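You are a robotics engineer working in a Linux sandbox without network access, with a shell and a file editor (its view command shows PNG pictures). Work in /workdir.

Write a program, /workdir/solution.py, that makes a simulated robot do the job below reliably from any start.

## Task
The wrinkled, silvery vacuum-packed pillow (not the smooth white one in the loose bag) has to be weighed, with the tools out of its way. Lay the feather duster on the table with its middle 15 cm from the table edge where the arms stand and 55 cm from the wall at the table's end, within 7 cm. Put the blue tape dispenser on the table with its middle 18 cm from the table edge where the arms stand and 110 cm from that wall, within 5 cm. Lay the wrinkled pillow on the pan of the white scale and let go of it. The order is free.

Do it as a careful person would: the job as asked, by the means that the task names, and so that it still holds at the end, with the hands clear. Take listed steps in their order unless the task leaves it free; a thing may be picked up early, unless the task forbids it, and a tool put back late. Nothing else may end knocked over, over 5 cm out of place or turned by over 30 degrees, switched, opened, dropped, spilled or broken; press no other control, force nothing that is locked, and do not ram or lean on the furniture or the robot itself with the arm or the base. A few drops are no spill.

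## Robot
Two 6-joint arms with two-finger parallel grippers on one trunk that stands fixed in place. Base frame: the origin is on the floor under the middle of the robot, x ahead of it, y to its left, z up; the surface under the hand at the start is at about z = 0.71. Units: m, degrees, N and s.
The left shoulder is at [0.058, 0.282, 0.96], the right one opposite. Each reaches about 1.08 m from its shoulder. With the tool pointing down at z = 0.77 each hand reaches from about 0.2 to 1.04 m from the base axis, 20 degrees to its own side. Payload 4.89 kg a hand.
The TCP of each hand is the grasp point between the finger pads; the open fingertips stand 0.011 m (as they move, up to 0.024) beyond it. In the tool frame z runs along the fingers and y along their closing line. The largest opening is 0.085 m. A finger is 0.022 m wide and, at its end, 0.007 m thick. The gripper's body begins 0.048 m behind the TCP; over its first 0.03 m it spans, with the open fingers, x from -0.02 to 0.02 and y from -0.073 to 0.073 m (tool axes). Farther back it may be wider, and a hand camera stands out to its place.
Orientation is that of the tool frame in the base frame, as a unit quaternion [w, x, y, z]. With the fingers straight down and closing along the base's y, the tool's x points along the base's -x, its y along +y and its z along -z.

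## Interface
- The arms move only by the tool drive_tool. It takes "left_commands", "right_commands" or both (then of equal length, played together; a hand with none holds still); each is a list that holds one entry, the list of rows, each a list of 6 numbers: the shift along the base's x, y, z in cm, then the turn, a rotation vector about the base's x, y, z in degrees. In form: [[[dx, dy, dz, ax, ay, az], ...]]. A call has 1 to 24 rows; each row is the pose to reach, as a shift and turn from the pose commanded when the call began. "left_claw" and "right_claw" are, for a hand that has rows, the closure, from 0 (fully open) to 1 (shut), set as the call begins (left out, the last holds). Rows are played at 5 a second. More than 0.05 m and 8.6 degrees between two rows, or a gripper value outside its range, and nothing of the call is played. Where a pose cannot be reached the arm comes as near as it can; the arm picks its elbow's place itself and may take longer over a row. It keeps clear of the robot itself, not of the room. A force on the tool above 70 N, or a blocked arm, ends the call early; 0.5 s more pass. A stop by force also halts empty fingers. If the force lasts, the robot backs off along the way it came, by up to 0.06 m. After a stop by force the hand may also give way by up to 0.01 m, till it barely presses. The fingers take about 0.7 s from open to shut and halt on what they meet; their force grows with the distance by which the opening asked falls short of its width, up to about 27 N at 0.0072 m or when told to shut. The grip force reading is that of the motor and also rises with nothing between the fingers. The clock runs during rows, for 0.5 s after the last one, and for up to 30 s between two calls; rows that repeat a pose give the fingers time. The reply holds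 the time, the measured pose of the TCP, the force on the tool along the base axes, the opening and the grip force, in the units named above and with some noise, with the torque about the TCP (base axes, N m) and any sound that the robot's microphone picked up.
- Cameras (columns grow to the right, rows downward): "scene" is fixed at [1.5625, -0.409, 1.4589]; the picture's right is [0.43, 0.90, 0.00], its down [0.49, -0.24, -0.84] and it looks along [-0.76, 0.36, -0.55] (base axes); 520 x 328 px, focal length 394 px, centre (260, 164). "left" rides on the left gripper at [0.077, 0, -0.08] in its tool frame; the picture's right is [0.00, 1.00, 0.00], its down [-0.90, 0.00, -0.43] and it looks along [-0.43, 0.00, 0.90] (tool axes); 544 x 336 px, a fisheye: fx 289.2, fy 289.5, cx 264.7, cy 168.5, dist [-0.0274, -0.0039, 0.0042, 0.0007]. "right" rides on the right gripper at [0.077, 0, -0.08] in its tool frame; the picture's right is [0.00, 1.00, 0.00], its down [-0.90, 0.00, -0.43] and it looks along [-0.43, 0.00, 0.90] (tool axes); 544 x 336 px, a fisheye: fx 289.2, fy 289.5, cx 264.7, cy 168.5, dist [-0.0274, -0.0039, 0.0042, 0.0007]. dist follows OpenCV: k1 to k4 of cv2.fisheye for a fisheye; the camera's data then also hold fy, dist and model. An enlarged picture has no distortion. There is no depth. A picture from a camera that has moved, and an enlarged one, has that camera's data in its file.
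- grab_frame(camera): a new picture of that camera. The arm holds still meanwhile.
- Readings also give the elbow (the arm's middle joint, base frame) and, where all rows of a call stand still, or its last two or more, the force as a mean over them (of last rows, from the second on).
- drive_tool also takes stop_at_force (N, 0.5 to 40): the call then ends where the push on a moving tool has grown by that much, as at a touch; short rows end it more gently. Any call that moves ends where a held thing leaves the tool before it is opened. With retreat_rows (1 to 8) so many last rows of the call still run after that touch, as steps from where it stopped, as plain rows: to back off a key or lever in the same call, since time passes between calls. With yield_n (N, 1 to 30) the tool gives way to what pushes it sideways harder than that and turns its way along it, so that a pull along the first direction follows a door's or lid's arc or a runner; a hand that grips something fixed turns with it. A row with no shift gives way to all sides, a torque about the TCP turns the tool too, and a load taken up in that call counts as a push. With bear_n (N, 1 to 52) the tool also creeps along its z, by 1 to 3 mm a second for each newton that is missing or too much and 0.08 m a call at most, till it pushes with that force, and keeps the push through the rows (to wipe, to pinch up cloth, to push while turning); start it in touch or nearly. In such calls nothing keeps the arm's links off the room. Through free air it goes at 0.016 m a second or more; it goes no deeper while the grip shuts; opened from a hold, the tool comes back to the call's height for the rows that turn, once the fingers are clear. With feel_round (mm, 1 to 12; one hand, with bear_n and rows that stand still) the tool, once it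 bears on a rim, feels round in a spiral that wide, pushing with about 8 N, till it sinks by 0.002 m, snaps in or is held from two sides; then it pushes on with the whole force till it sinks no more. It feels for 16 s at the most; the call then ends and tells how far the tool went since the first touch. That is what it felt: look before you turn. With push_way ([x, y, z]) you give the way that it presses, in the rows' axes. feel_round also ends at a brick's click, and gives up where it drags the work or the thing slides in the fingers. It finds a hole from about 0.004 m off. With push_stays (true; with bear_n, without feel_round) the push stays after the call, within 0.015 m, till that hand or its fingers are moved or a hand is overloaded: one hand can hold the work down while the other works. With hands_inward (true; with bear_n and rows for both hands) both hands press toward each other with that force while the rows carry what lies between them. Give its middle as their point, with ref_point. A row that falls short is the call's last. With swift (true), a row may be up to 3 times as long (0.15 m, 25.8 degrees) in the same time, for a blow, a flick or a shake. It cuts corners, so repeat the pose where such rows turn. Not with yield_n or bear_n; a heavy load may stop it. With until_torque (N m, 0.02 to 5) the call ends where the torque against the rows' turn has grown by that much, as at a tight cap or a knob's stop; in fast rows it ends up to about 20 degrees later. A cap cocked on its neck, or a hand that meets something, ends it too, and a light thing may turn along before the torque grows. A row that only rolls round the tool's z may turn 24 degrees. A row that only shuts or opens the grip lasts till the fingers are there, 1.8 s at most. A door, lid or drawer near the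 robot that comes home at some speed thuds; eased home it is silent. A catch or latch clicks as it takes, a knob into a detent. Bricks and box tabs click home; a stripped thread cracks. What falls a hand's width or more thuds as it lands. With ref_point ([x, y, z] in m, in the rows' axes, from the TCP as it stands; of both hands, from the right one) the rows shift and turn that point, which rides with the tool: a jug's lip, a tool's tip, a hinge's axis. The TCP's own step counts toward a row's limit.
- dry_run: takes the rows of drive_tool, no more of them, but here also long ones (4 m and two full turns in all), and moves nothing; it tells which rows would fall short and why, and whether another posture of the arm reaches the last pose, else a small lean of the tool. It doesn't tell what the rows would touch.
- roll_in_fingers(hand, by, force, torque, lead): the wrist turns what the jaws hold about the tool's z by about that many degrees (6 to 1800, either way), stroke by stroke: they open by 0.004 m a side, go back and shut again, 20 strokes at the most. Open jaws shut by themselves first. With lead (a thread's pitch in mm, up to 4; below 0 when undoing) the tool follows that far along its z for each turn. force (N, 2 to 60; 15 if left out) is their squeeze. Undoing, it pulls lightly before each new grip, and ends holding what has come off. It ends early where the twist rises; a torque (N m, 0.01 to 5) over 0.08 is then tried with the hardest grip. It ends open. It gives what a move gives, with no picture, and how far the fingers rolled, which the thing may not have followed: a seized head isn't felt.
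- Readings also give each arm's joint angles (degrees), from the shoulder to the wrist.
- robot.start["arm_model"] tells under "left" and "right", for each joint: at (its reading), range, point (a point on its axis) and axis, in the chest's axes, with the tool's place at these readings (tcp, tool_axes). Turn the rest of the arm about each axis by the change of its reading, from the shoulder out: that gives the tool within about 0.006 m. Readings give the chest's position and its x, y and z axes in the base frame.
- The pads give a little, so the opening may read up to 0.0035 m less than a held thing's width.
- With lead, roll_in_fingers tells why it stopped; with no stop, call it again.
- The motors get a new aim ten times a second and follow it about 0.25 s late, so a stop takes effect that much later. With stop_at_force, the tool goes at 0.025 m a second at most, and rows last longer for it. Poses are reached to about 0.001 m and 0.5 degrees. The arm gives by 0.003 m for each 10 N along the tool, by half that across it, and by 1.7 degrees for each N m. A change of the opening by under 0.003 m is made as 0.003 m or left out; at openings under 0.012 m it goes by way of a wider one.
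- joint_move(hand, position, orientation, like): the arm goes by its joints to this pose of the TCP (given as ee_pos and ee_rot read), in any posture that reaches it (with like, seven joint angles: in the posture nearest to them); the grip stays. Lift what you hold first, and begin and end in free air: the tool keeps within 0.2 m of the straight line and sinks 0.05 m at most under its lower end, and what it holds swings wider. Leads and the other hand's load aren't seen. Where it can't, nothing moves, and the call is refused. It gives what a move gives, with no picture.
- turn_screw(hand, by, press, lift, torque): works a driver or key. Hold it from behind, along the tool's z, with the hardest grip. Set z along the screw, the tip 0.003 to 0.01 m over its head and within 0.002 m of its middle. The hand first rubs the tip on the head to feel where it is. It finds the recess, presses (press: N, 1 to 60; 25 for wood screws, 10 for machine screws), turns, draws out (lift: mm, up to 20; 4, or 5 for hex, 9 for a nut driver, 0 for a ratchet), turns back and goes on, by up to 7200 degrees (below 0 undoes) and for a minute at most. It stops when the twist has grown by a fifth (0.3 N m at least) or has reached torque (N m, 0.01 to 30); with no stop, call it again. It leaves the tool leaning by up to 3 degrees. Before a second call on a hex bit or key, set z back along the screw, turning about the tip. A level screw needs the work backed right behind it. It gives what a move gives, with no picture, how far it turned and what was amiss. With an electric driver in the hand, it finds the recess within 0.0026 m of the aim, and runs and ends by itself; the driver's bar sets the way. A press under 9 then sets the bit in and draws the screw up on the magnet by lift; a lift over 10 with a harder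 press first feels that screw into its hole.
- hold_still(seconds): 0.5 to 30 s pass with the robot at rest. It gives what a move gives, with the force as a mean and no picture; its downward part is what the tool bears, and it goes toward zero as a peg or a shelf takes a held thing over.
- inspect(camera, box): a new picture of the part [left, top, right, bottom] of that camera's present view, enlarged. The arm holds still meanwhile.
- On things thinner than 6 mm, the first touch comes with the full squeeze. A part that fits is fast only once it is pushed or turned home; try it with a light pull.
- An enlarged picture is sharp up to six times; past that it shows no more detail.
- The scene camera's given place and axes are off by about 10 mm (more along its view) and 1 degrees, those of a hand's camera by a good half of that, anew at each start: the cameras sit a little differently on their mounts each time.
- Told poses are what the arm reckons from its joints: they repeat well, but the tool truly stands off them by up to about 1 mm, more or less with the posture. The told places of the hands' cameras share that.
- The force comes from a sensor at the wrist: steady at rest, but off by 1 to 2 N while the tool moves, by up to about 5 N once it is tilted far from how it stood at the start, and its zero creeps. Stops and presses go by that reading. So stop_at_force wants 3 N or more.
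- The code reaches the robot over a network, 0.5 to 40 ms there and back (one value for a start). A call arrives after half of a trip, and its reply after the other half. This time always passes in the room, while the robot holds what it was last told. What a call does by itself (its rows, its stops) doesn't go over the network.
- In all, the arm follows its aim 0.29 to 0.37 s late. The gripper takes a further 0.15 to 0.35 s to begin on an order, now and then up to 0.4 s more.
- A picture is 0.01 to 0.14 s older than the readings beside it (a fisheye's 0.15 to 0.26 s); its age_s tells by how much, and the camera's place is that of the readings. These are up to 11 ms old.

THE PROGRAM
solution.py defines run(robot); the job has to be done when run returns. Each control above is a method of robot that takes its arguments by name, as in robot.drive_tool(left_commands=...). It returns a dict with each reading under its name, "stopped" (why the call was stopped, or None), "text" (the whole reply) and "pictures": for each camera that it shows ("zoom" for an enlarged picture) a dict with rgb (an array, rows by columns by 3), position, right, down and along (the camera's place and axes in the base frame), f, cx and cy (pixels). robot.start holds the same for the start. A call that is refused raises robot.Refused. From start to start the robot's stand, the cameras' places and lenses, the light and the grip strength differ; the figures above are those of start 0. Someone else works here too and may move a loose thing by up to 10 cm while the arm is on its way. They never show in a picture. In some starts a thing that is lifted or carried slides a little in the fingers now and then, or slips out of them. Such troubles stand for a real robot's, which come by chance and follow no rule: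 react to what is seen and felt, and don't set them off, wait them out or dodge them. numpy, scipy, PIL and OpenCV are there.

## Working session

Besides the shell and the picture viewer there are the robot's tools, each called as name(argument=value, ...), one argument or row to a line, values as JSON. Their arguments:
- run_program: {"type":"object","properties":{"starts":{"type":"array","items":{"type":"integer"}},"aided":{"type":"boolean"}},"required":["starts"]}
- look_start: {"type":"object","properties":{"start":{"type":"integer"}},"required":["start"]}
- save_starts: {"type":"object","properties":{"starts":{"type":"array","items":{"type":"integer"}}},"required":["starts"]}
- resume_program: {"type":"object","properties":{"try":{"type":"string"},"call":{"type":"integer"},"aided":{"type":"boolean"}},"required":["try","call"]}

Start 0 reads:
clock: 0.0
left_ee_pos: [0.57, 0.2773, 0.9625]
left_ee_rot: [0.0, -0.001, 1.0, 0.0]
left_force: [0.0, 0.0, 0.0]
left_ft_torque: [0.0, 0.0, 0.0]
left_grip_width: 0.0852
left_grasp_force: 0.1
left_joint angles: [1.0, 8.4, 0.0, 108.3, 116.7, 90.0, 1.1]
left_elbow: [0.122, 0.412, 1.38]
right_ee_pos: [0.6962, -0.331, 0.9949]
right_ee_rot: [0.0, -0.001, 1.0, 0.0]
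right_force: [0.0, 0.0, 0.0]
right_ft_torque: [0.0, 0.0, 0.0]
right_grip_width: 0.0852
right_grasp_force: 0.1
right_joint angles: [-4.1, 21.3, 0.0, 86.3, 107.7, 90.0, -4.2]
right_elbow: [0.215, -0.424, 1.3561]
chest position: [0.0001, 0.0, 0.9599]
chest axes: [[1.0, 0.0004, 0.0], [-0.0004, 1.0, 0.0], [0.0, 0.0, 1.0]]
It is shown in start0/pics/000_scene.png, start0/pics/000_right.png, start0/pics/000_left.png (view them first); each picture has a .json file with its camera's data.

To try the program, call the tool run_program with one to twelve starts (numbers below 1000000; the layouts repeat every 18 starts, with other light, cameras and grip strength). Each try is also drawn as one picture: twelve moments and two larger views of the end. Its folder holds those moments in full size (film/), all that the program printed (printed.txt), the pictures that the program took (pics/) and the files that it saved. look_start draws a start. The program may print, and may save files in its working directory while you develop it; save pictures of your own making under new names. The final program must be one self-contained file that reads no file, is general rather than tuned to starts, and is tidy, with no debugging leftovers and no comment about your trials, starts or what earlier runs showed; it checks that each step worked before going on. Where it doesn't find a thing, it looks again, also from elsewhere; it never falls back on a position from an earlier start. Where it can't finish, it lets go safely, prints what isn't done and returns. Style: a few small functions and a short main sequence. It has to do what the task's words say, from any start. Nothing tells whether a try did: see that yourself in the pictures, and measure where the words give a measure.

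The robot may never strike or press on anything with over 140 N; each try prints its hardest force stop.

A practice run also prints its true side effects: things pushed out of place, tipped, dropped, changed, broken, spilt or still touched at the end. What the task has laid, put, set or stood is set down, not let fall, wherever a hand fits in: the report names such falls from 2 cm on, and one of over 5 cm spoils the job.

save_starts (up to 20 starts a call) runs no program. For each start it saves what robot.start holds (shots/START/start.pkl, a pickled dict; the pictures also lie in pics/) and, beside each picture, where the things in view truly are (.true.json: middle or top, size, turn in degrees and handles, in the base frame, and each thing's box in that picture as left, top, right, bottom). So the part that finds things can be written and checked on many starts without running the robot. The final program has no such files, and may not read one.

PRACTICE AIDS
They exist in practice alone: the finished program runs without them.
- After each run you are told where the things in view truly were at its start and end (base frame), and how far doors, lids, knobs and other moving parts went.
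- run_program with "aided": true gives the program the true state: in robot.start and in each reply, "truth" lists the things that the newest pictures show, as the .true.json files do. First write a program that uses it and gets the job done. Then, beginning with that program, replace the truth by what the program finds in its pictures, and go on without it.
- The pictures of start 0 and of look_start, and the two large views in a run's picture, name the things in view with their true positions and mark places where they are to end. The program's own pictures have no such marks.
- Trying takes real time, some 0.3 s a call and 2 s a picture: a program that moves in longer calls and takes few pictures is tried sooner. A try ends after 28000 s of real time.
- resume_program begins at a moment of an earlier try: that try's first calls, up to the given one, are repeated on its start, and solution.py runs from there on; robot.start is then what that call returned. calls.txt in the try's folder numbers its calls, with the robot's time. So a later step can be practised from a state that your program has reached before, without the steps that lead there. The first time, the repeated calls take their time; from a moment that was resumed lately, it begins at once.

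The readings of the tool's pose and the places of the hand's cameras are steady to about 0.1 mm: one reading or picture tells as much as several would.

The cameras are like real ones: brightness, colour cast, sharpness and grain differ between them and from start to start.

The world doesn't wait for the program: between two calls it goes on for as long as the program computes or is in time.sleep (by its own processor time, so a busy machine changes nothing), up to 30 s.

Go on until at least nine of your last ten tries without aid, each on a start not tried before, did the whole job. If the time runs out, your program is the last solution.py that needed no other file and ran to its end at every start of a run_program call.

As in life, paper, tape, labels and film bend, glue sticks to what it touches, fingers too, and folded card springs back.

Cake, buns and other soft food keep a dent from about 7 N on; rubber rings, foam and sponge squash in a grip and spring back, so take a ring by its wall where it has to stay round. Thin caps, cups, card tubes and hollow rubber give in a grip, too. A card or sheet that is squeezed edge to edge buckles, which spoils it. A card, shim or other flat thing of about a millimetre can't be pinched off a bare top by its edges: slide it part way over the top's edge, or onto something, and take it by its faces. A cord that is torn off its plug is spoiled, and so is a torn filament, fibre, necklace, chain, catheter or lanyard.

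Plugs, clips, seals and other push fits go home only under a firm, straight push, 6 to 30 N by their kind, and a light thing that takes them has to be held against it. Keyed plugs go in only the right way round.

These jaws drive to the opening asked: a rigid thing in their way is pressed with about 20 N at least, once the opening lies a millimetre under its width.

```bash
cd /workdir; ls -laR . | head -50; cat start0/pics/*.json; nproc; free -g; python3 -c "import cv2, scipy, numpy; print(cv2.__version__, scipy.__version__, numpy.__version__)"; pip list 2>/dev/null
```

```text
.:
total 16
drwxr-xr-x  4 agent agent 4096 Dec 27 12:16 .
drwxr-xr-x 22 root  root  4096 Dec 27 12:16 ..
drwxr-xr-x  2 agent agent 4096 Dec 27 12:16 pics
drwxr-xr-x  3 agent agent 4096 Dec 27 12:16 start0

./pics:
total 8
drwxr-xr-x 2 agent agent 4096 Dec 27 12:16 .
drwxr-xr-x 4 agent agent 4096 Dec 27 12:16 ..

./start0:
total 12
drwxr-xr-x 3 agent agent 4096 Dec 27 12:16 .
drwxr-xr-x 4 agent agent 4096 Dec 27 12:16 ..
drwxr-xr-x 2 agent agent 4096 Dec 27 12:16 pics

./start0/pics:
total 888
drwxr-xr-x 2 agent agent   4096 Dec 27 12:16 .
drwxr-xr-x 3 agent agent   4096 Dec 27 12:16 ..
-rw-r--r-- 1 agent agent    269 Jan  1  1970 000_left.json
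-rw-r--r-- 1 agent agent 263691 Jan  1  1970 000_left.png
-rw-r--r-- 1 agent agent    273 Jan  1  1970 000_right.json
-rw-r--r-- 1 agent agent 295974 Jan  1  1970 000_right.png
-rw-r--r-- 1 agent agent    196 Jan  1  1970 000_scene.json
-rw-r--r-- 1 agent agent 320735 Jan  1  1970 000_scene.png
{"position": [0.4932, 0.2769, 1.0422], "right": [-0.0028, 1.0, 0.0], "down": [0.9018, 0.0024, 0.4321], "along": [0.4321, 0.0013, -0.9018], "f": 289.2, "cx": 264.7, "cy": 168.5, "fy": 289.5, "dist": [-0.0274, -0.0039, 0.0042, 0.0007], "model": "fisheye", "age_s": 0.196}{"position": [0.6193, -0.3313, 1.0751], "right": [-0.0025, 1.0, -0.0002], "down": [0.902, 0.0024, 0.4315], "along": [0.4315, 0.0009, -0.9021], "f": 289.2, "cx": 264.7, "cy": 168.5, "fy": 289.5, "dist": [-0.0274, -0.0039, 0.0042, 0.0007], "model": "fisheye", "age_s": 0.239}{"position": [1.5625, -0.409, 1.4589], "right": [0.432, 0.9019, 0.0], "down": [0.4932, -0.2362, -0.8373], "along": [-0.7551, 0.3617, -0.5468], "f": 394.0, "cx": 260.0, "cy": 164.0, "age_s": 0.049}2
               total        used        free      shared  buff/cache   available
Mem:               3           0           3           0           0           3
Swap:              0           0           0
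4.12.0 1.16.1 2.3.5
```

View /workdir/start0/pics/000_scene.png

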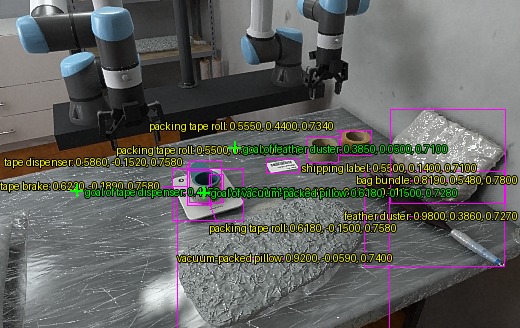

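View /workdir/start0/pics/000_right.png

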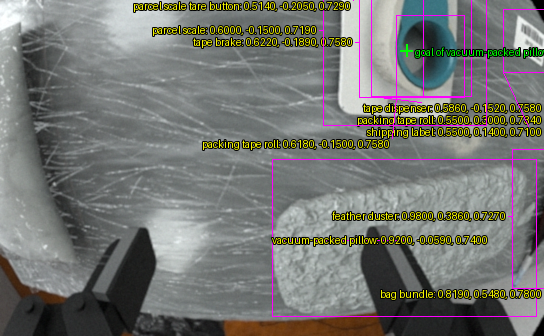

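View /workdir/start0/pics/000_left.png

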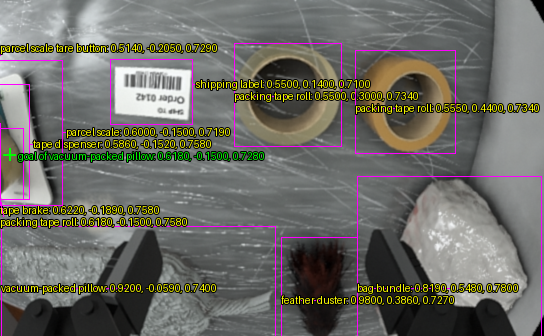

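save_starts(
  starts=[0,1,2,3,4,5,6,7,8,9,10,11,12,13,14,15,16,17],
)

```text
shots/0: start.pkl, pics/000_scene.true.json, pics/000_right.true.json, pics/000_left.true.json
shots/1: start.pkl, pics/000_scene.true.json, pics/000_right.true.json, pics/000_left.true.json
shots/2: start.pkl, pics/000_scene.true.json, pics/000_right.true.json, pics/000_left.true.json
shots/3: start.pkl, pics/000_scene.true.json, pics/000_right.true.json, pics/000_left.true.json
shots/4: start.pkl, pics/000_scene.true.json, pics/000_right.true.json, pics/000_left.true.json
shots/5: start.pkl, pics/000_scene.true.json, pics/000_right.true.json, pics/000_left.true.json
shots/6: start.pkl, pics/000_scene.true.json, pics/000_right.true.json, pics/000_left.true.json
shots/7: start.pkl, pics/000_scene.true.json, pics/000_right.true.json, pics/000_left.true.json
shots/8: start.pkl, pics/000_scene.true.json, pics/000_right.true.json, pics/000_left.true.json
shots/9: start.pkl, pics/000_scene.true.json, pics/000_right.true.json, pics/000_left.true.json
shots/10: start.pkl, pics/000_scene.true.json, pics/000_right.true.json, pics/000_left.true.json
shots/11: start.pkl, pics/000_scene.true.json, pics/000_right.true.json, pics/000_left.true.json
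shots/12: start.pkl, pics/000_scene.true.json, pics/000_right.true.json, pics/000_left.true.json
shots/13: start.pkl, pics/000_scene.true.json, pics/000_right.true.json, pics/000_left.true.json
shots/14: start.pkl, pics/000_scene.true.json, pics/000_right.true.json, pics/000_left.true.json
shots/15: start.pkl, pics/000_scene.true.json, pics/000_right.true.json, pics/000_left.true.json
shots/16: start.pkl, pics/000_scene.true.json, pics/000_right.true.json, pics/000_left.true.json
shots/17: start.pkl, pics/000_scene.true.json, pics/000_right.true.json, pics/000_left.true.json
```

```bash
cd /workdir; ls -R shots | head -40; cat shots/0/pics/*scene.true.json; python3 -c "
import pickle
d=pickle.load(open('shots/0/start.pkl','rb'))
for k,v in d.items():
    if k!='pictures': print(k,v)
for k,v in d['pictures'].items(): print(k,{a:b for a,b in v.items() if a!='rgb'})
"
```

```text
shots:
0
1
10
11
12
13
14
15
16
17
2
3
4
5
6
7
8
9

shots/0:
pics
start.pkl

shots/0/pics:
000_left.json
000_left.png
000_left.true.json
000_right.json
000_right.png
000_right.true.json
000_scene.json
000_scene.png
000_scene.true.json

shots/1:
pics
start.pkl

shots/1/pics:
{"time_s": 0.0, "things": [{"name": "feather duster", "centre": [0.98, 0.386, 0.727], "size": [0.427, 0.086, 0.046], "yaw": -170.0, "tilt": 2, "foot_top_z": [0.696, 0.758], "box": [364, 171, 504, 266]}, {"name": "packing table back strip", "top": [0.365, -0.25, 0.71], "size": [1.4, 0.23], "yaw": 90.0}, {"name": "tape dispenser", "centre": [0.586, -0.152, 0.758], "size": [0.078, 0.139, 0.06], "yaw": 90.0, "tilt": 0, "foot_top_z": [0.728, 0.788], "box": [189, 161, 221, 202]}, {"name": "vacuum-packed pillow", "centre": [0.92, -0.059, 0.74], "corners": [[0.784, 0.144, 0.743], [0.856, -0.303, 0.743], [1.049, -0.288, 0.735], [0.917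, 0.282, 0.71]], "top_z": 0.775, "box": [177, 193, 389, 328]}, {"name": "parcel scale pan", "top": [0.618, -0.15, 0.728], "size": [0.146, 0.14], "yaw": -90.0}, {"name": "packing tape roll", "centre": [0.55, 0.3, 0.734], "size": [0.104, 0.104, 0.048], "yaw": 90.0, "tilt": 0, "foot_top_z": [0.71, 0.758], "box": [307, 137, 338, 162]}, {"name": "packing tape roll", "centre": [0.555, 0.44, 0.734], "size": [0.104, 0.104, 0.048], "yaw": 90.0, "tilt": 0, "foot_top_z": [0.71, 0.758], "box": [340, 130, 371, 155]}, {"name": "tape brake", "centre": [0.622, -0.189, 0.758], "moves": "turns", "axis": [0.0, 0.0, 1.0], "pivot": [0.562, -0.186, 0.758], "now": -0.0, "shut_open": [0.0, 2.0], "box": [187, 170, 211, 205]}, {"name": "shipping label", "centre": [0.55, 0.14, 0.71], "size": [0.1, 0.06, 0.0], "yaw": -98.0, "tilt": 0, "foot_top_z": [0.71, 0.71], "box": [266, 159, 298, 173]}, {"name": "packing tape roll", "centre": [0.618, -0.15, 0.758], "moves": "turns", "axis": [0.0, 0.0, 1.0], "pivot": [0.618, -0.15, 0.758], "now": 0.0, "shut_open": [0.0, 360.0], "box": [209, 174, 223, 202]}, {"name": "parcel scale", "centre": [0.6, -0.15, 0.719], "size": [0.17, 0.22, 0.018], "yaw": -90.0, "tilt": 0, "foot_top_z": [0.71, 0.728], "box": [172, 168, 243, 220]}, {"name": "parcel scale tare button", "centre": [0.514, -0.205, 0.729], "handles": [[0.514, -0.205, 0.731]], "moves": "slides", "axis": [0.0, 0.0, -1.0], "now": -0.0, "shut_open": [0.0, 0.002]}, {"name": "bag bundle", "centre": [0.819, 0.548, 0.78], "corners": [[0.677, 0.586, 0.769], [0.683, 0.495, 0.772], [0.94, 0.493, 0.723], [0.985, 0.573, 0.898]], "top_z": 0.898, "box": [390, 109, 505, 203]}]}stopped None
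text clock: 0.0
left_ee_pos: [0.57, 0.2773, 0.9625]
left_ee_rot: [0.0, -0.001, 1.0, 0.0]
left_force: [0.0, 0.0, 0.0]
left_ft_torque: [0.0, 0.0, 0.0]
left_grip_width: 0.0852
left_grasp_force: 0.1
left_joint angles: [1.0, 8.4, 0.0, 108.3, 116.7, 90.0, 1.1]
left_elbow: [0.122, 0.412, 1.38]
right_ee_pos: [0.6962, -0.331, 0.9949]
right_ee_rot: [0.0, -0.001, 1.0, 0.0]
right_force: [0.0, 0.0, 0.0]
right_ft_torque: [0.0, 0.0, 0.0]
right_grip_width: 0.0852
right_grasp_force: 0.1
right_joint angles: [-4.1, 21.3, 0.0, 86.3, 107.7, 90.0, -4.2]
right_elbow: [0.215, -0.424, 1.3561]
chest position: [0.0001, 0.0, 0.9599]
chest axes: [[1.0, 0.0004, 0.0], [-0.0004, 1.0, 0.0], [0.0, 0.0, 1.0]]
clock 0.0
left_ee_pos [0.57, 0.2773, 0.9625]
left_ee_rot [0.0, -0.001, 1.0, 0.0]
left_force [0.0, 0.0, 0.0]
left_ft_torque [0.0, 0.0, 0.0]
left_grip_width 0.0852
left_grasp_force 0.1
left_joint angles [1.0, 8.4, 0.0, 108.3, 116.7, 90.0, 1.1]
left_elbow [0.122, 0.412, 1.38]
right_ee_pos [0.6962, -0.331, 0.9949]
right_ee_rot [0.0, -0.001, 1.0, 0.0]
right_force [0.0, 0.0, 0.0]
right_ft_torque [0.0, 0.0, 0.0]
right_grip_width 0.0852
right_grasp_force 0.1
right_joint angles [-4.1, 21.3, 0.0, 86.3, 107.7, 90.0, -4.2]
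right_elbow [0.215, -0.424, 1.3561]
chest position [0.0001, 0.0, 0.9599]
chest axes [[1.0, 0.0004, 0.0], [-0.0004, 1.0, 0.0], [0.0, 0.0, 1.0]]
arm_model {'left': {'at': [1.0, 8.41, 0.0, 108.25, 116.7, 90.01, 1.07], 'range': [[-170.0, 170.0], [-95.0, 112.0], [0.0, 0.0], [2.0, 164.0], [-66.0, 273.0], [-170.0, 170.0], [-175.0, 175.0]], 'point': [[0.06, 0.42, 0.0], [0.0576, 0.282, 0.0], [0.0576, 0.282, 0.0], [0.122, 0.4119, 0.4204], [0.4723, 0.4058, 0.2445], [0.4701, 0.2788, 0.2445], [0.5701, 0.2771, 0.1446]], 'axis': [[0.0, 0.0, -1.0], [0.0175, 0.9998, 0.0], [0.0, 0.0, 0.0], [0.0175, 0.9998, 0.0], [-0.0175, -0.9998, 0.0], [0.9998, -0.0175, 0.0006], [-0.0006, -0.0001, 1.0]], 'slides': [False, False, False, False, False, False, False], 'tcp': [0.5702, 0.2771, 0.0025], 'tool_axes': [[-1.0, -0.0012, -0.0006], [-0.0012, 1.0, 0.0001], [0.0006, 0.0001, -1.0]]}, 'right': {'at': [-4.1, 21.32, 0.0, 86.33, 107.67, 89.99, -4.17], 'range': [[-170.0, 170.0], [-95.0, 112.0], [0.0, 0.0], [2.0, 164.0], [-66.0, 273.0], [-170.0, 170.0], [-175.0, 175.0]], 'point': [[0.06, -0.42, 0.0], [0.0699, -0.2824, 0.0], [0.0699, -0.2824, 0.0], [0.2146, -0.4241, 0.3959], [0.5872, -0.4508, 0.2771], [0.5963, -0.3241, 0.2771], [0.6961, -0.3312, 0.1771]], 'axis': [[0.0, 0.0, 1.0], [0.0715, 0.9974, 0.0], [0.0, 0.0, 0.0], [0.0715, 0.9974, 0.0], [-0.0715, -0.9974, 0.0], [-0.9974, 0.0715, -0.0003], [0.0003, 0.0002, -1.0]], 'slides': [False, False, False, False, False, False, False], 'tcp': [0.6961, -0.3312, 0.0351], 'tool_axes': [[-1.0, -0.0013, -0.0003], [-0.0013, 1.0, 0.0002], [0.0003, 0.0002, -1.0]]}}
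scene {'position': array([ 1.5625, -0.409 ,  1.4589]), 'right': array([0.432 , 0.9019, 0.    ]), 'down': array([ 0.4932, -0.2362, -0.8373]), 'along': array([-0.7551,  0.3617, -0.5468]), 'f': 394.0, 'cx': 260.0, 'cy': 164.0, 'age_s': 0.049}
right {'position': array([ 0.6193, -0.3313,  1.0751]), 'right': array([-2.5e-03,  1.0e+00, -2.0e-04]), 'down': array([0.902 , 0.0024, 0.4315]), 'along': array([ 4.315e-01,  9.000e-04, -9.021e-01]), 'f': 289.2, 'cx': 264.7, 'cy': 168.5, 'fy': 289.5, 'dist': array([-0.0274, -0.0039,  0.0042,  0.0007]), 'model': 'fisheye', 'age_s': 0.239}
left {'position': array([0.4932, 0.2769, 1.0422]), 'right': array([-0.0028,  1.    ,  0.    ]), 'down': array([0.9018, 0.0024, 0.4321]), 'along': array([ 0.4321,  0.0013, -0.9018]), 'f': 289.2, 'cx': 264.7, 'cy': 168.5, 'fy': 289.5, 'dist': array([-0.0274, -0.0039,  0.0042,  0.0007]), 'model': 'fisheye', 'age_s': 0.196}
```

```bash
cd /workdir; mkdir -p w; cat > w/mont.py <<'E'
import pickle,cv2,numpy as np,json
S=[pickle.load(open(f'shots/{i}/start.pkl','rb')) for i in range(18)]
for g in range(3):
    ims=[]
    for i in range(g*6,g*6+6):
        im=S[i]['pictures']['scene']['rgb'][:,:,::-1].copy()
        im=cv2.resize(im,None,fx=1.6,fy=1.6,interpolation=cv2.INTER_CUBIC)
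        cv2.putText(im,str(i),(5,25),0,1,(0,255,255),2)
        ims.append(im)
    cv2.imwrite(f'w/m{g}.png',np.vstack([np.hstack(ims[k:k+2]) for k in (0,2,4)]))
for i in range(18):
    T=json.load(open(f'shots/{i}/pics/000_scene.true.json'))['things']
    p=S[i]['pictures']['scene']
    print('==',i,p['position'],p['along'],p['f'],S[i]['left_ee_pos'],S[i]['right_ee_pos'],S[i]['chest position'])
    for t in T:
        if t['name'] in('packing tape roll','shipping label','parcel scale tare button','tape brake'): continue
        print('  ',t['name'],*[v for k,v in t.items() if k not in('name','box')])
E
python3 w/mont.py
```

```text
== 0 [ 1.5625 -0.409   1.4589] [-0.7551  0.3617 -0.5468] 394.0 [0.57, 0.2773, 0.9625] [0.6962, -0.331, 0.9949] [0.0001, 0.0, 0.9599]
   feather duster [0.98, 0.386, 0.727] [0.427, 0.086, 0.046] -170.0 2 [0.696, 0.758]
   packing table back strip [0.365, -0.25, 0.71] [1.4, 0.23] 90.0
   tape dispenser [0.586, -0.152, 0.758] [0.078, 0.139, 0.06] 90.0 0 [0.728, 0.788]
   vacuum-packed pillow [0.92, -0.059, 0.74] [[0.784, 0.144, 0.743], [0.856, -0.303, 0.743], [1.049, -0.288, 0.735], [0.917, 0.282, 0.71]] 0.775
   parcel scale pan [0.618, -0.15, 0.728] [0.146, 0.14] -90.0
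   parcel scale [0.6, -0.15, 0.719] [0.17, 0.22, 0.018] -90.0 0 [0.71, 0.728]
   bag bundle [0.819, 0.548, 0.78] [[0.677, 0.586, 0.769], [0.683, 0.495, 0.772], [0.94, 0.493, 0.723], [0.985, 0.573, 0.898]] 0.898
== 1 [1.5975 0.1319 1.555 ] [-0.7339  0.0057 -0.6792] 352.3 [0.6341, 0.4068, 1.0364] [0.6642, -0.2658, 1.0158] [-0.0, -0.0001, 0.96]
   feather duster [0.98, 0.486, 0.727] [0.427, 0.086, 0.046] -170.0 2 [0.696, 0.758]
   packing table back strip [0.365, -0.15, 0.71] [1.4, 0.23] 90.0
   tape dispenser [0.586, -0.052, 0.758] [0.078, 0.139, 0.06] 90.0 0 [0.728, 0.788]
   vacuum-packed pillow [0.92, 0.041, 0.74] [[0.784, 0.244, 0.743], [0.856, -0.204, 0.743], [1.049, -0.188, 0.735], [0.917, 0.381, 0.71]] 0.775
   parcel scale pan [0.618, -0.05, 0.728] [0.146, 0.14] -90.0
   parcel scale [0.6, -0.05, 0.719] [0.17, 0.22, 0.018] -90.0 0 [0.71, 0.728]
   bag bundle [0.819, 0.648, 0.78] [[0.678, 0.686, 0.769], [0.683, 0.595, 0.772], [0.94, 0.593, 0.723], [0.985, 0.673, 0.898]] 0.898
== 2 [ 1.6195 -0.4069  1.4663] [-0.7609  0.3597 -0.5401] 398.5 [0.3281, 0.5132, 0.9745] [0.6423, -0.3745, 1.0215] [0.0001, -0.0001, 0.96]
   feather duster [1.03, 0.386, 0.727] [0.427, 0.086, 0.046] -170.0 2 [0.696, 0.758]
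   packing table back strip [0.415, -0.25, 0.71] [1.4, 0.23] 90.0
   tape dispenser [0.636, -0.152, 0.758] [0.078, 0.139, 0.06] 90.0 0 [0.728, 0.788]
   vacuum-packed pillow [0.97, -0.059, 0.74] [[0.834, 0.144, 0.743], [0.906, -0.303, 0.743], [1.099, -0.287, 0.735], [0.967, 0.282, 0.71]] 0.775
   parcel scale pan [0.668, -0.15, 0.728] [0.146, 0.14] -90.0
   parcel scale [0.65, -0.15, 0.719] [0.17, 0.22, 0.018] -90.0 0 [0.71, 0.728]
== 3 [1.6531 0.2093 1.5336] [-0.7359 -0.0657 -0.6738] 340.4 [0.3084, 0.5503, 1.0028] [0.585, -0.1285, 1.0324] [0.0001, -0.0001, 0.9599]
   feather duster [1.03, 0.486, 0.727] [0.427, 0.086, 0.046] -170.0 2 [0.696, 0.758]
   packing table back strip [0.415, -0.15, 0.71] [1.4, 0.23] 90.0
   tape dispenser [0.636, -0.052, 0.758] [0.078, 0.139, 0.06] 90.0 0 [0.728, 0.788]
   vacuum-packed pillow [0.97, 0.041, 0.74] [[0.834, 0.244, 0.743], [0.906, -0.204, 0.743], [1.099, -0.188, 0.735], [0.967, 0.381, 0.71]] 0.775
   parcel scale pan [0.668, -0.05, 0.728] [0.146, 0.14] -90.0
   parcel scale [0.65, -0.05, 0.719] [0.17, 0.22, 0.018] -90.0 0 [0.71, 0.728]
== 4 [1.5727 0.4844 1.9799] [-0.5653 -0.2529 -0.7852] 356.8 [0.7279, 0.3158, 0.9546] [0.7052, -0.3047, 1.0348] [-0.0001, 0.0, 0.96]
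   feather duster [0.98, 0.436, 0.727] [0.427, 0.086, 0.046] -170.0 2 [0.696, 0.758]
   packing table back strip [0.365, -0.2, 0.71] [1.4, 0.23] 90.0
   tape dispenser [0.586, -0.102, 0.758] [0.078, 0.139, 0.06] 90.0 0 [0.728, 0.788]
   vacuum-packed pillow [0.92, -0.009, 0.74] [[0.784, 0.194, 0.743], [0.856, -0.253, 0.743], [1.049, -0.238, 0.735], [0.917, 0.332, 0.71]] 0.775
   parcel scale pan [0.618, -0.1, 0.728] [0.146, 0.14] -90.0
   bag bundle [0.819, 0.598, 0.78] [[0.677, 0.636, 0.769], [0.683, 0.545, 0.772], [0.94, 0.543, 0.723], [0.985, 0.623, 0.898]] 0.898
   parcel scale [0.6, -0.1, 0.719] [0.17, 0.22, 0.018] -90.0 0 [0.71, 0.728]
== 5 [1.5568 0.0885 1.5803] [-0.6989 -0.052  -0.7133] 327.0 [0.6727, 0.3091, 0.9646] [0.5672, -0.2163, 1.0033] [-0.0001, -0.0, 0.96]
   feather duster [0.98, 0.386, 0.727] [0.427, 0.086, 0.046] -170.0 2 [0.696, 0.758]
   packing table back strip [0.365, -0.25, 0.71] [1.4, 0.23] 90.0
   tape dispenser [0.586, -0.152, 0.758] [0.078, 0.139, 0.06] 90.0 0 [0.728, 0.788]
   vacuum-packed pillow [0.92, -0.059, 0.74] [[0.784, 0.144, 0.743], [0.856, -0.304, 0.743], [1.049, -0.288, 0.735], [0.917, 0.281, 0.71]] 0.775
   parcel scale pan [0.618, -0.15, 0.728] [0.146, 0.14] -90.0
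   parcel scale [0.6, -0.15, 0.719] [0.17, 0.22, 0.018] -90.0 0 [0.71, 0.728]
   bag bundle [0.819, 0.548, 0.78] [[0.678, 0.586, 0.769], [0.683, 0.495, 0.772], [0.94, 0.493, 0.723], [0.985, 0.573, 0.898]] 0.898
== 6 [ 1.3141 -0.677   1.4712] [-0.5963  0.6222 -0.5072] 349.5 [0.3005, 0.5515, 0.945] [0.6416, -0.1725, 0.9417] [0.0, 0.0001, 0.96]
   feather duster [0.98, 0.486, 0.727] [0.427, 0.086, 0.046] -170.0 2 [0.696, 0.758]
   packing table back strip [0.365, -0.15, 0.71] [1.4, 0.23] 90.0
   tape dispenser [0.586, -0.052, 0.758] [0.078, 0.139, 0.06] 90.0 0 [0.728, 0.788]
   vacuum-packed pillow [0.92, 0.041, 0.74] [[0.784, 0.244, 0.743], [0.856, -0.203, 0.743], [1.049, -0.188, 0.735], [0.917, 0.382, 0.71]] 0.775
   parcel scale pan [0.618, -0.05, 0.728] [0.146, 0.14] -90.0
   parcel scale [0.6, -0.05, 0.719] [0.17, 0.22, 0.018] -90.0 0 [0.71, 0.728]
== 7 [1.485  0.2271 1.6842] [-0.5985 -0.1311 -0.7904] 287.2 [0.6563, 0.3113, 0.9474] [0.662, -0.3163, 1.0056] [0.0, 0.0002, 0.9601]
   feather duster [1.03, 0.386, 0.727] [0.427, 0.086, 0.046] -170.0 2 [0.696, 0.758]
   packing table back strip [0.415, -0.25, 0.71] [1.4, 0.23] 90.0
   tape dispenser [0.636, -0.152, 0.758] [0.078, 0.139, 0.06] 90.0 0 [0.728, 0.788]
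   vacuum-packed pillow [0.97, -0.059, 0.74] [[0.834, 0.144, 0.743], [0.906, -0.303, 0.743], [1.099, -0.287, 0.735], [0.967, 0.282, 0.71]] 0.775
   parcel scale pan [0.668, -0.15, 0.728] [0.146, 0.14] -90.0
   parcel scale [0.65, -0.15, 0.719] [0.17, 0.22, 0.018] -90.0 0 [0.71, 0.728]
   bag bundle [0.869, 0.548, 0.78] [[0.727, 0.586, 0.769], [0.733, 0.495, 0.772], [0.99, 0.493, 0.723], [1.035, 0.573, 0.898]] 0.898
== 8 [1.4105 0.0582 1.8007] [-0.5361  0.0295 -0.8437] 311.3 [0.6412, 0.3472, 1.0348] [0.5431, -0.1397, 0.954] [-0.0, -0.0001, 0.96]
   feather duster [1.03, 0.486, 0.727] [0.427, 0.086, 0.046] -170.0 2 [0.696, 0.758]
   packing table back strip [0.415, -0.15, 0.71] [1.4, 0.23] 90.0
   tape dispenser [0.636, -0.052, 0.758] [0.078, 0.139, 0.06] 90.0 0 [0.728, 0.788]
   vacuum-packed pillow [0.97, 0.041, 0.74] [[0.834, 0.244, 0.743], [0.906, -0.204, 0.743], [1.099, -0.188, 0.735], [0.967, 0.381, 0.71]] 0.775
   parcel scale pan [0.668, -0.05, 0.728] [0.146, 0.14] -90.0
   parcel scale [0.65, -0.05, 0.719] [0.17, 0.22, 0.018] -90.0 0 [0.71, 0.728]
== 9 [1.3937 0.2078 1.7586] [-0.5582 -0.0682 -0.8269] 294.7 [0.3007, 0.5331, 1.0368] [0.5259, -0.1936, 1.0394] [-0.0002, -0.0002, 0.96]
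   feather duster [0.98, 0.436, 0.727] [0.427, 0.086, 0.046] -170.0 2 [0.696, 0.758]
   packing table back strip [0.365, -0.2, 0.71] [1.4, 0.23] 90.0
   tape dispenser [0.586, -0.102, 0.758] [0.078, 0.139, 0.06] 90.0 0 [0.728, 0.788]
   vacuum-packed pillow [0.92, -0.009, 0.74] [[0.784, 0.194, 0.743], [0.856, -0.254, 0.743], [1.049, -0.238, 0.735], [0.917, 0.331, 0.71]] 0.775
   parcel scale pan [0.618, -0.1, 0.728] [0.146, 0.14] -90.0
   parcel scale [0.6, -0.1, 0.719] [0.17, 0.22, 0.018] -90.0 0 [0.71, 0.728]
== 10 [1.5255 0.4654 1.5643] [-0.6634 -0.2602 -0.7016] 299.4 [0.3195, 0.5137, 0.9699] [0.6928, -0.4062, 0.9847] [0.0001, 0.0002, 0.96]
   feather duster [1.03, 0.386, 0.727] [0.427, 0.086, 0.046] -170.0 2 [0.696, 0.758]
   packing table back strip [0.415, -0.25, 0.71] [1.4, 0.23] 90.0
   tape dispenser [0.636, -0.152, 0.758] [0.078, 0.139, 0.06] 90.0 0 [0.728, 0.788]
   vacuum-packed pillow [0.97, -0.059, 0.74] [[0.834, 0.144, 0.743], [0.906, -0.304, 0.743], [1.099, -0.288, 0.735], [0.967, 0.281, 0.71]] 0.775
   parcel scale pan [0.668, -0.15, 0.728] [0.146, 0.14] -90.0
   parcel scale [0.65, -0.15, 0.719] [0.17, 0.22, 0.018] -90.0 0 [0.71, 0.728]
== 11 [1.4595 0.1043 1.7604] [-5.68e-01  5.00e-04 -8.23e-01] 309.1 [0.71, 0.3305, 1.0313] [0.5424, -0.1393, 0.9414] [0.0, -0.0001, 0.96]
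   feather duster [1.03, 0.486, 0.727] [0.427, 0.086, 0.046] -170.0 2 [0.696, 0.758]
   packing table back strip [0.415, -0.15, 0.71] [1.4, 0.23] 90.0
   tape dispenser [0.636, -0.052, 0.758] [0.078, 0.139, 0.06] 90.0 0 [0.728, 0.788]
   vacuum-packed pillow [0.97, 0.041, 0.74] [[0.834, 0.244, 0.743], [0.906, -0.204, 0.743], [1.099, -0.188, 0.735], [0.967, 0.381, 0.71]] 0.775
   parcel scale pan [0.668, -0.05, 0.728] [0.146, 0.14] -90.0
   parcel scale [0.65, -0.05, 0.719] [0.17, 0.22, 0.018] -90.0 0 [0.71, 0.728]
   bag bundle [0.869, 0.648, 0.78] [[0.728, 0.686, 0.769], [0.733, 0.595, 0.772], [0.99, 0.593, 0.723], [1.035, 0.673, 0.898]] 0.898
== 12 [ 1.2841 -0.5378  1.6634] [-0.5651  0.4747 -0.6748] 362.8 [0.6595, 0.3553, 0.9675] [0.5875, -0.2938, 0.9592] [-0.0001, 0.0001, 0.9599]
   feather duster [0.98, 0.436, 0.727] [0.427, 0.086, 0.046] -170.0 2 [0.696, 0.758]
   packing table back strip [0.365, -0.2, 0.71] [1.4, 0.23] 90.0
   tape dispenser [0.586, -0.102, 0.758] [0.078, 0.139, 0.06] 90.0 0 [0.728, 0.788]
   vacuum-packed pillow [0.92, -0.009, 0.74] [[0.784, 0.194, 0.743], [0.856, -0.253, 0.743], [1.049, -0.238, 0.735], [0.917, 0.332, 0.71]] 0.775
   parcel scale pan [0.618, -0.1, 0.728] [0.146, 0.14] -90.0
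   parcel scale [0.6, -0.1, 0.719] [0.17, 0.22, 0.018] -90.0 0 [0.71, 0.728]
   bag bundle [0.819, 0.598, 0.78] [[0.677, 0.636, 0.769], [0.683, 0.545, 0.772], [0.94, 0.543, 0.723], [0.985, 0.623, 0.898]] 0.898
== 13 [ 1.6093 -0.1025  1.6041] [-0.7112  0.0806 -0.6984] 362.3 [0.3315, 0.5132, 0.9143] [0.595, -0.2268, 1.0344] [-0.0, 0.0002, 0.9601]
   feather duster [1.03, 0.386, 0.727] [0.427, 0.086, 0.046] -170.0 2 [0.696, 0.758]
   packing table back strip [0.415, -0.25, 0.71] [1.4, 0.23] 90.0
   tape dispenser [0.636, -0.152, 0.758] [0.078, 0.139, 0.06] 90.0 0 [0.728, 0.788]
   vacuum-packed pillow [0.97, -0.059, 0.74] [[0.834, 0.144, 0.743], [0.906, -0.304, 0.743], [1.099, -0.288, 0.735], [0.967, 0.281, 0.71]] 0.775
   parcel scale pan [0.668, -0.15, 0.728] [0.146, 0.14] -90.0
   parcel scale [0.65, -0.15, 0.719] [0.17, 0.22, 0.018] -90.0 0 [0.71, 0.728]
== 14 [0.1556 0.5115 1.7829] [ 0.3841 -0.4005 -0.8319] 363.9 [0.2742, 0.5516, 1.0207] [0.5771, -0.2331, 0.9664] [0.0002, 0.0, 0.9599]
   feather duster [1.03, 0.486, 0.727] [0.427, 0.086, 0.046] -170.0 2 [0.696, 0.758]
   packing table back strip [0.415, -0.15, 0.71] [1.4, 0.23] 90.0
   tape dispenser [0.636, -0.052, 0.758] [0.078, 0.139, 0.06] 90.0 0 [0.728, 0.788]
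   vacuum-packed pillow [0.97, 0.041, 0.74] [[0.834, 0.244, 0.743], [0.906, -0.204, 0.743], [1.099, -0.188, 0.735], [0.967, 0.381, 0.71]] 0.775
   parcel scale pan [0.668, -0.05, 0.728] [0.146, 0.14] -90.0
   parcel scale [0.65, -0.05, 0.719] [0.17, 0.22, 0.018] -90.0 0 [0.71, 0.728]
== 15 [ 1.5149 -0.1204  1.6441] [-0.6825  0.1291 -0.7194] 364.9 [0.3042, 0.5327, 1.0036] [0.6294, -0.2758, 0.9604] [0.0001, 0.0, 0.9599]
   feather duster [0.98, 0.436, 0.727] [0.427, 0.086, 0.046] -170.0 2 [0.696, 0.758]
   packing table back strip [0.365, -0.2, 0.71] [1.4, 0.23] 90.0
   tape dispenser [0.586, -0.102, 0.758] [0.078, 0.139, 0.06] 90.0 0 [0.728, 0.788]
   vacuum-packed pillow [0.92, -0.009, 0.74] [[0.784, 0.194, 0.743], [0.856, -0.254, 0.743], [1.049, -0.238, 0.735], [0.917, 0.331, 0.71]] 0.775
   parcel scale pan [0.618, -0.1, 0.728] [0.146, 0.14] -90.0
   parcel scale [0.6, -0.1, 0.719] [0.17, 0.22, 0.018] -90.0 0 [0.71, 0.728]
== 16 [1.2838 0.5138 1.7794] [-0.4988 -0.1758 -0.8487] 250.1 [0.3012, 0.5496, 0.9654] [0.5447, -0.1322, 0.995] [-0.0001, -0.0001, 0.9601]
   feather duster [1.03, 0.486, 0.727] [0.427, 0.086, 0.046] -170.0 2 [0.696, 0.758]
   packing table back strip [0.415, -0.15, 0.71] [1.4, 0.23] 90.0
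   tape dispenser [0.636, -0.052, 0.758] [0.078, 0.139, 0.06] 90.0 0 [0.728, 0.788]
   vacuum-packed pillow [0.97, 0.041, 0.74] [[0.834, 0.244, 0.743], [0.906, -0.204, 0.743], [1.099, -0.188, 0.735], [0.967, 0.381, 0.71]] 0.775
   parcel scale pan [0.668, -0.05, 0.728] [0.146, 0.14] -90.0
   parcel scale [0.65, -0.05, 0.719] [0.17, 0.22, 0.018] -90.0 0 [0.71, 0.728]
== 17 [ 1.7371 -0.6481  2.2932] [-0.5819  0.346  -0.736 ] 450.6 [0.6263, 0.3633, 0.9664] [0.6907, -0.2677, 0.96] [0.0001, -0.0002, 0.9598]
   feather duster [0.98, 0.436, 0.727] [0.427, 0.086, 0.046] -170.0 2 [0.696, 0.758]
   packing table back strip [0.365, -0.2, 0.71] [1.4, 0.23] 90.0
   tape dispenser [0.586, -0.102, 0.758] [0.078, 0.139, 0.06] 90.0 0 [0.728, 0.788]
   vacuum-packed pillow [0.92, -0.009, 0.74] [[0.784, 0.194, 0.743], [0.856, -0.254, 0.743], [1.049, -0.238, 0.735], [0.917, 0.331, 0.71]] 0.775
   parcel scale pan [0.618, -0.1, 0.728] [0.146, 0.14] -90.0
   parcel scale [0.6, -0.1, 0.719] [0.17, 0.22, 0.018] -90.0 0 [0.71, 0.728]
   bag bundle [0.819, 0.598, 0.78] [[0.678, 0.636, 0.769], [0.683, 0.545, 0.772], [0.94, 0.543, 0.723], [0.985, 0.623, 0.898]] 0.898
```

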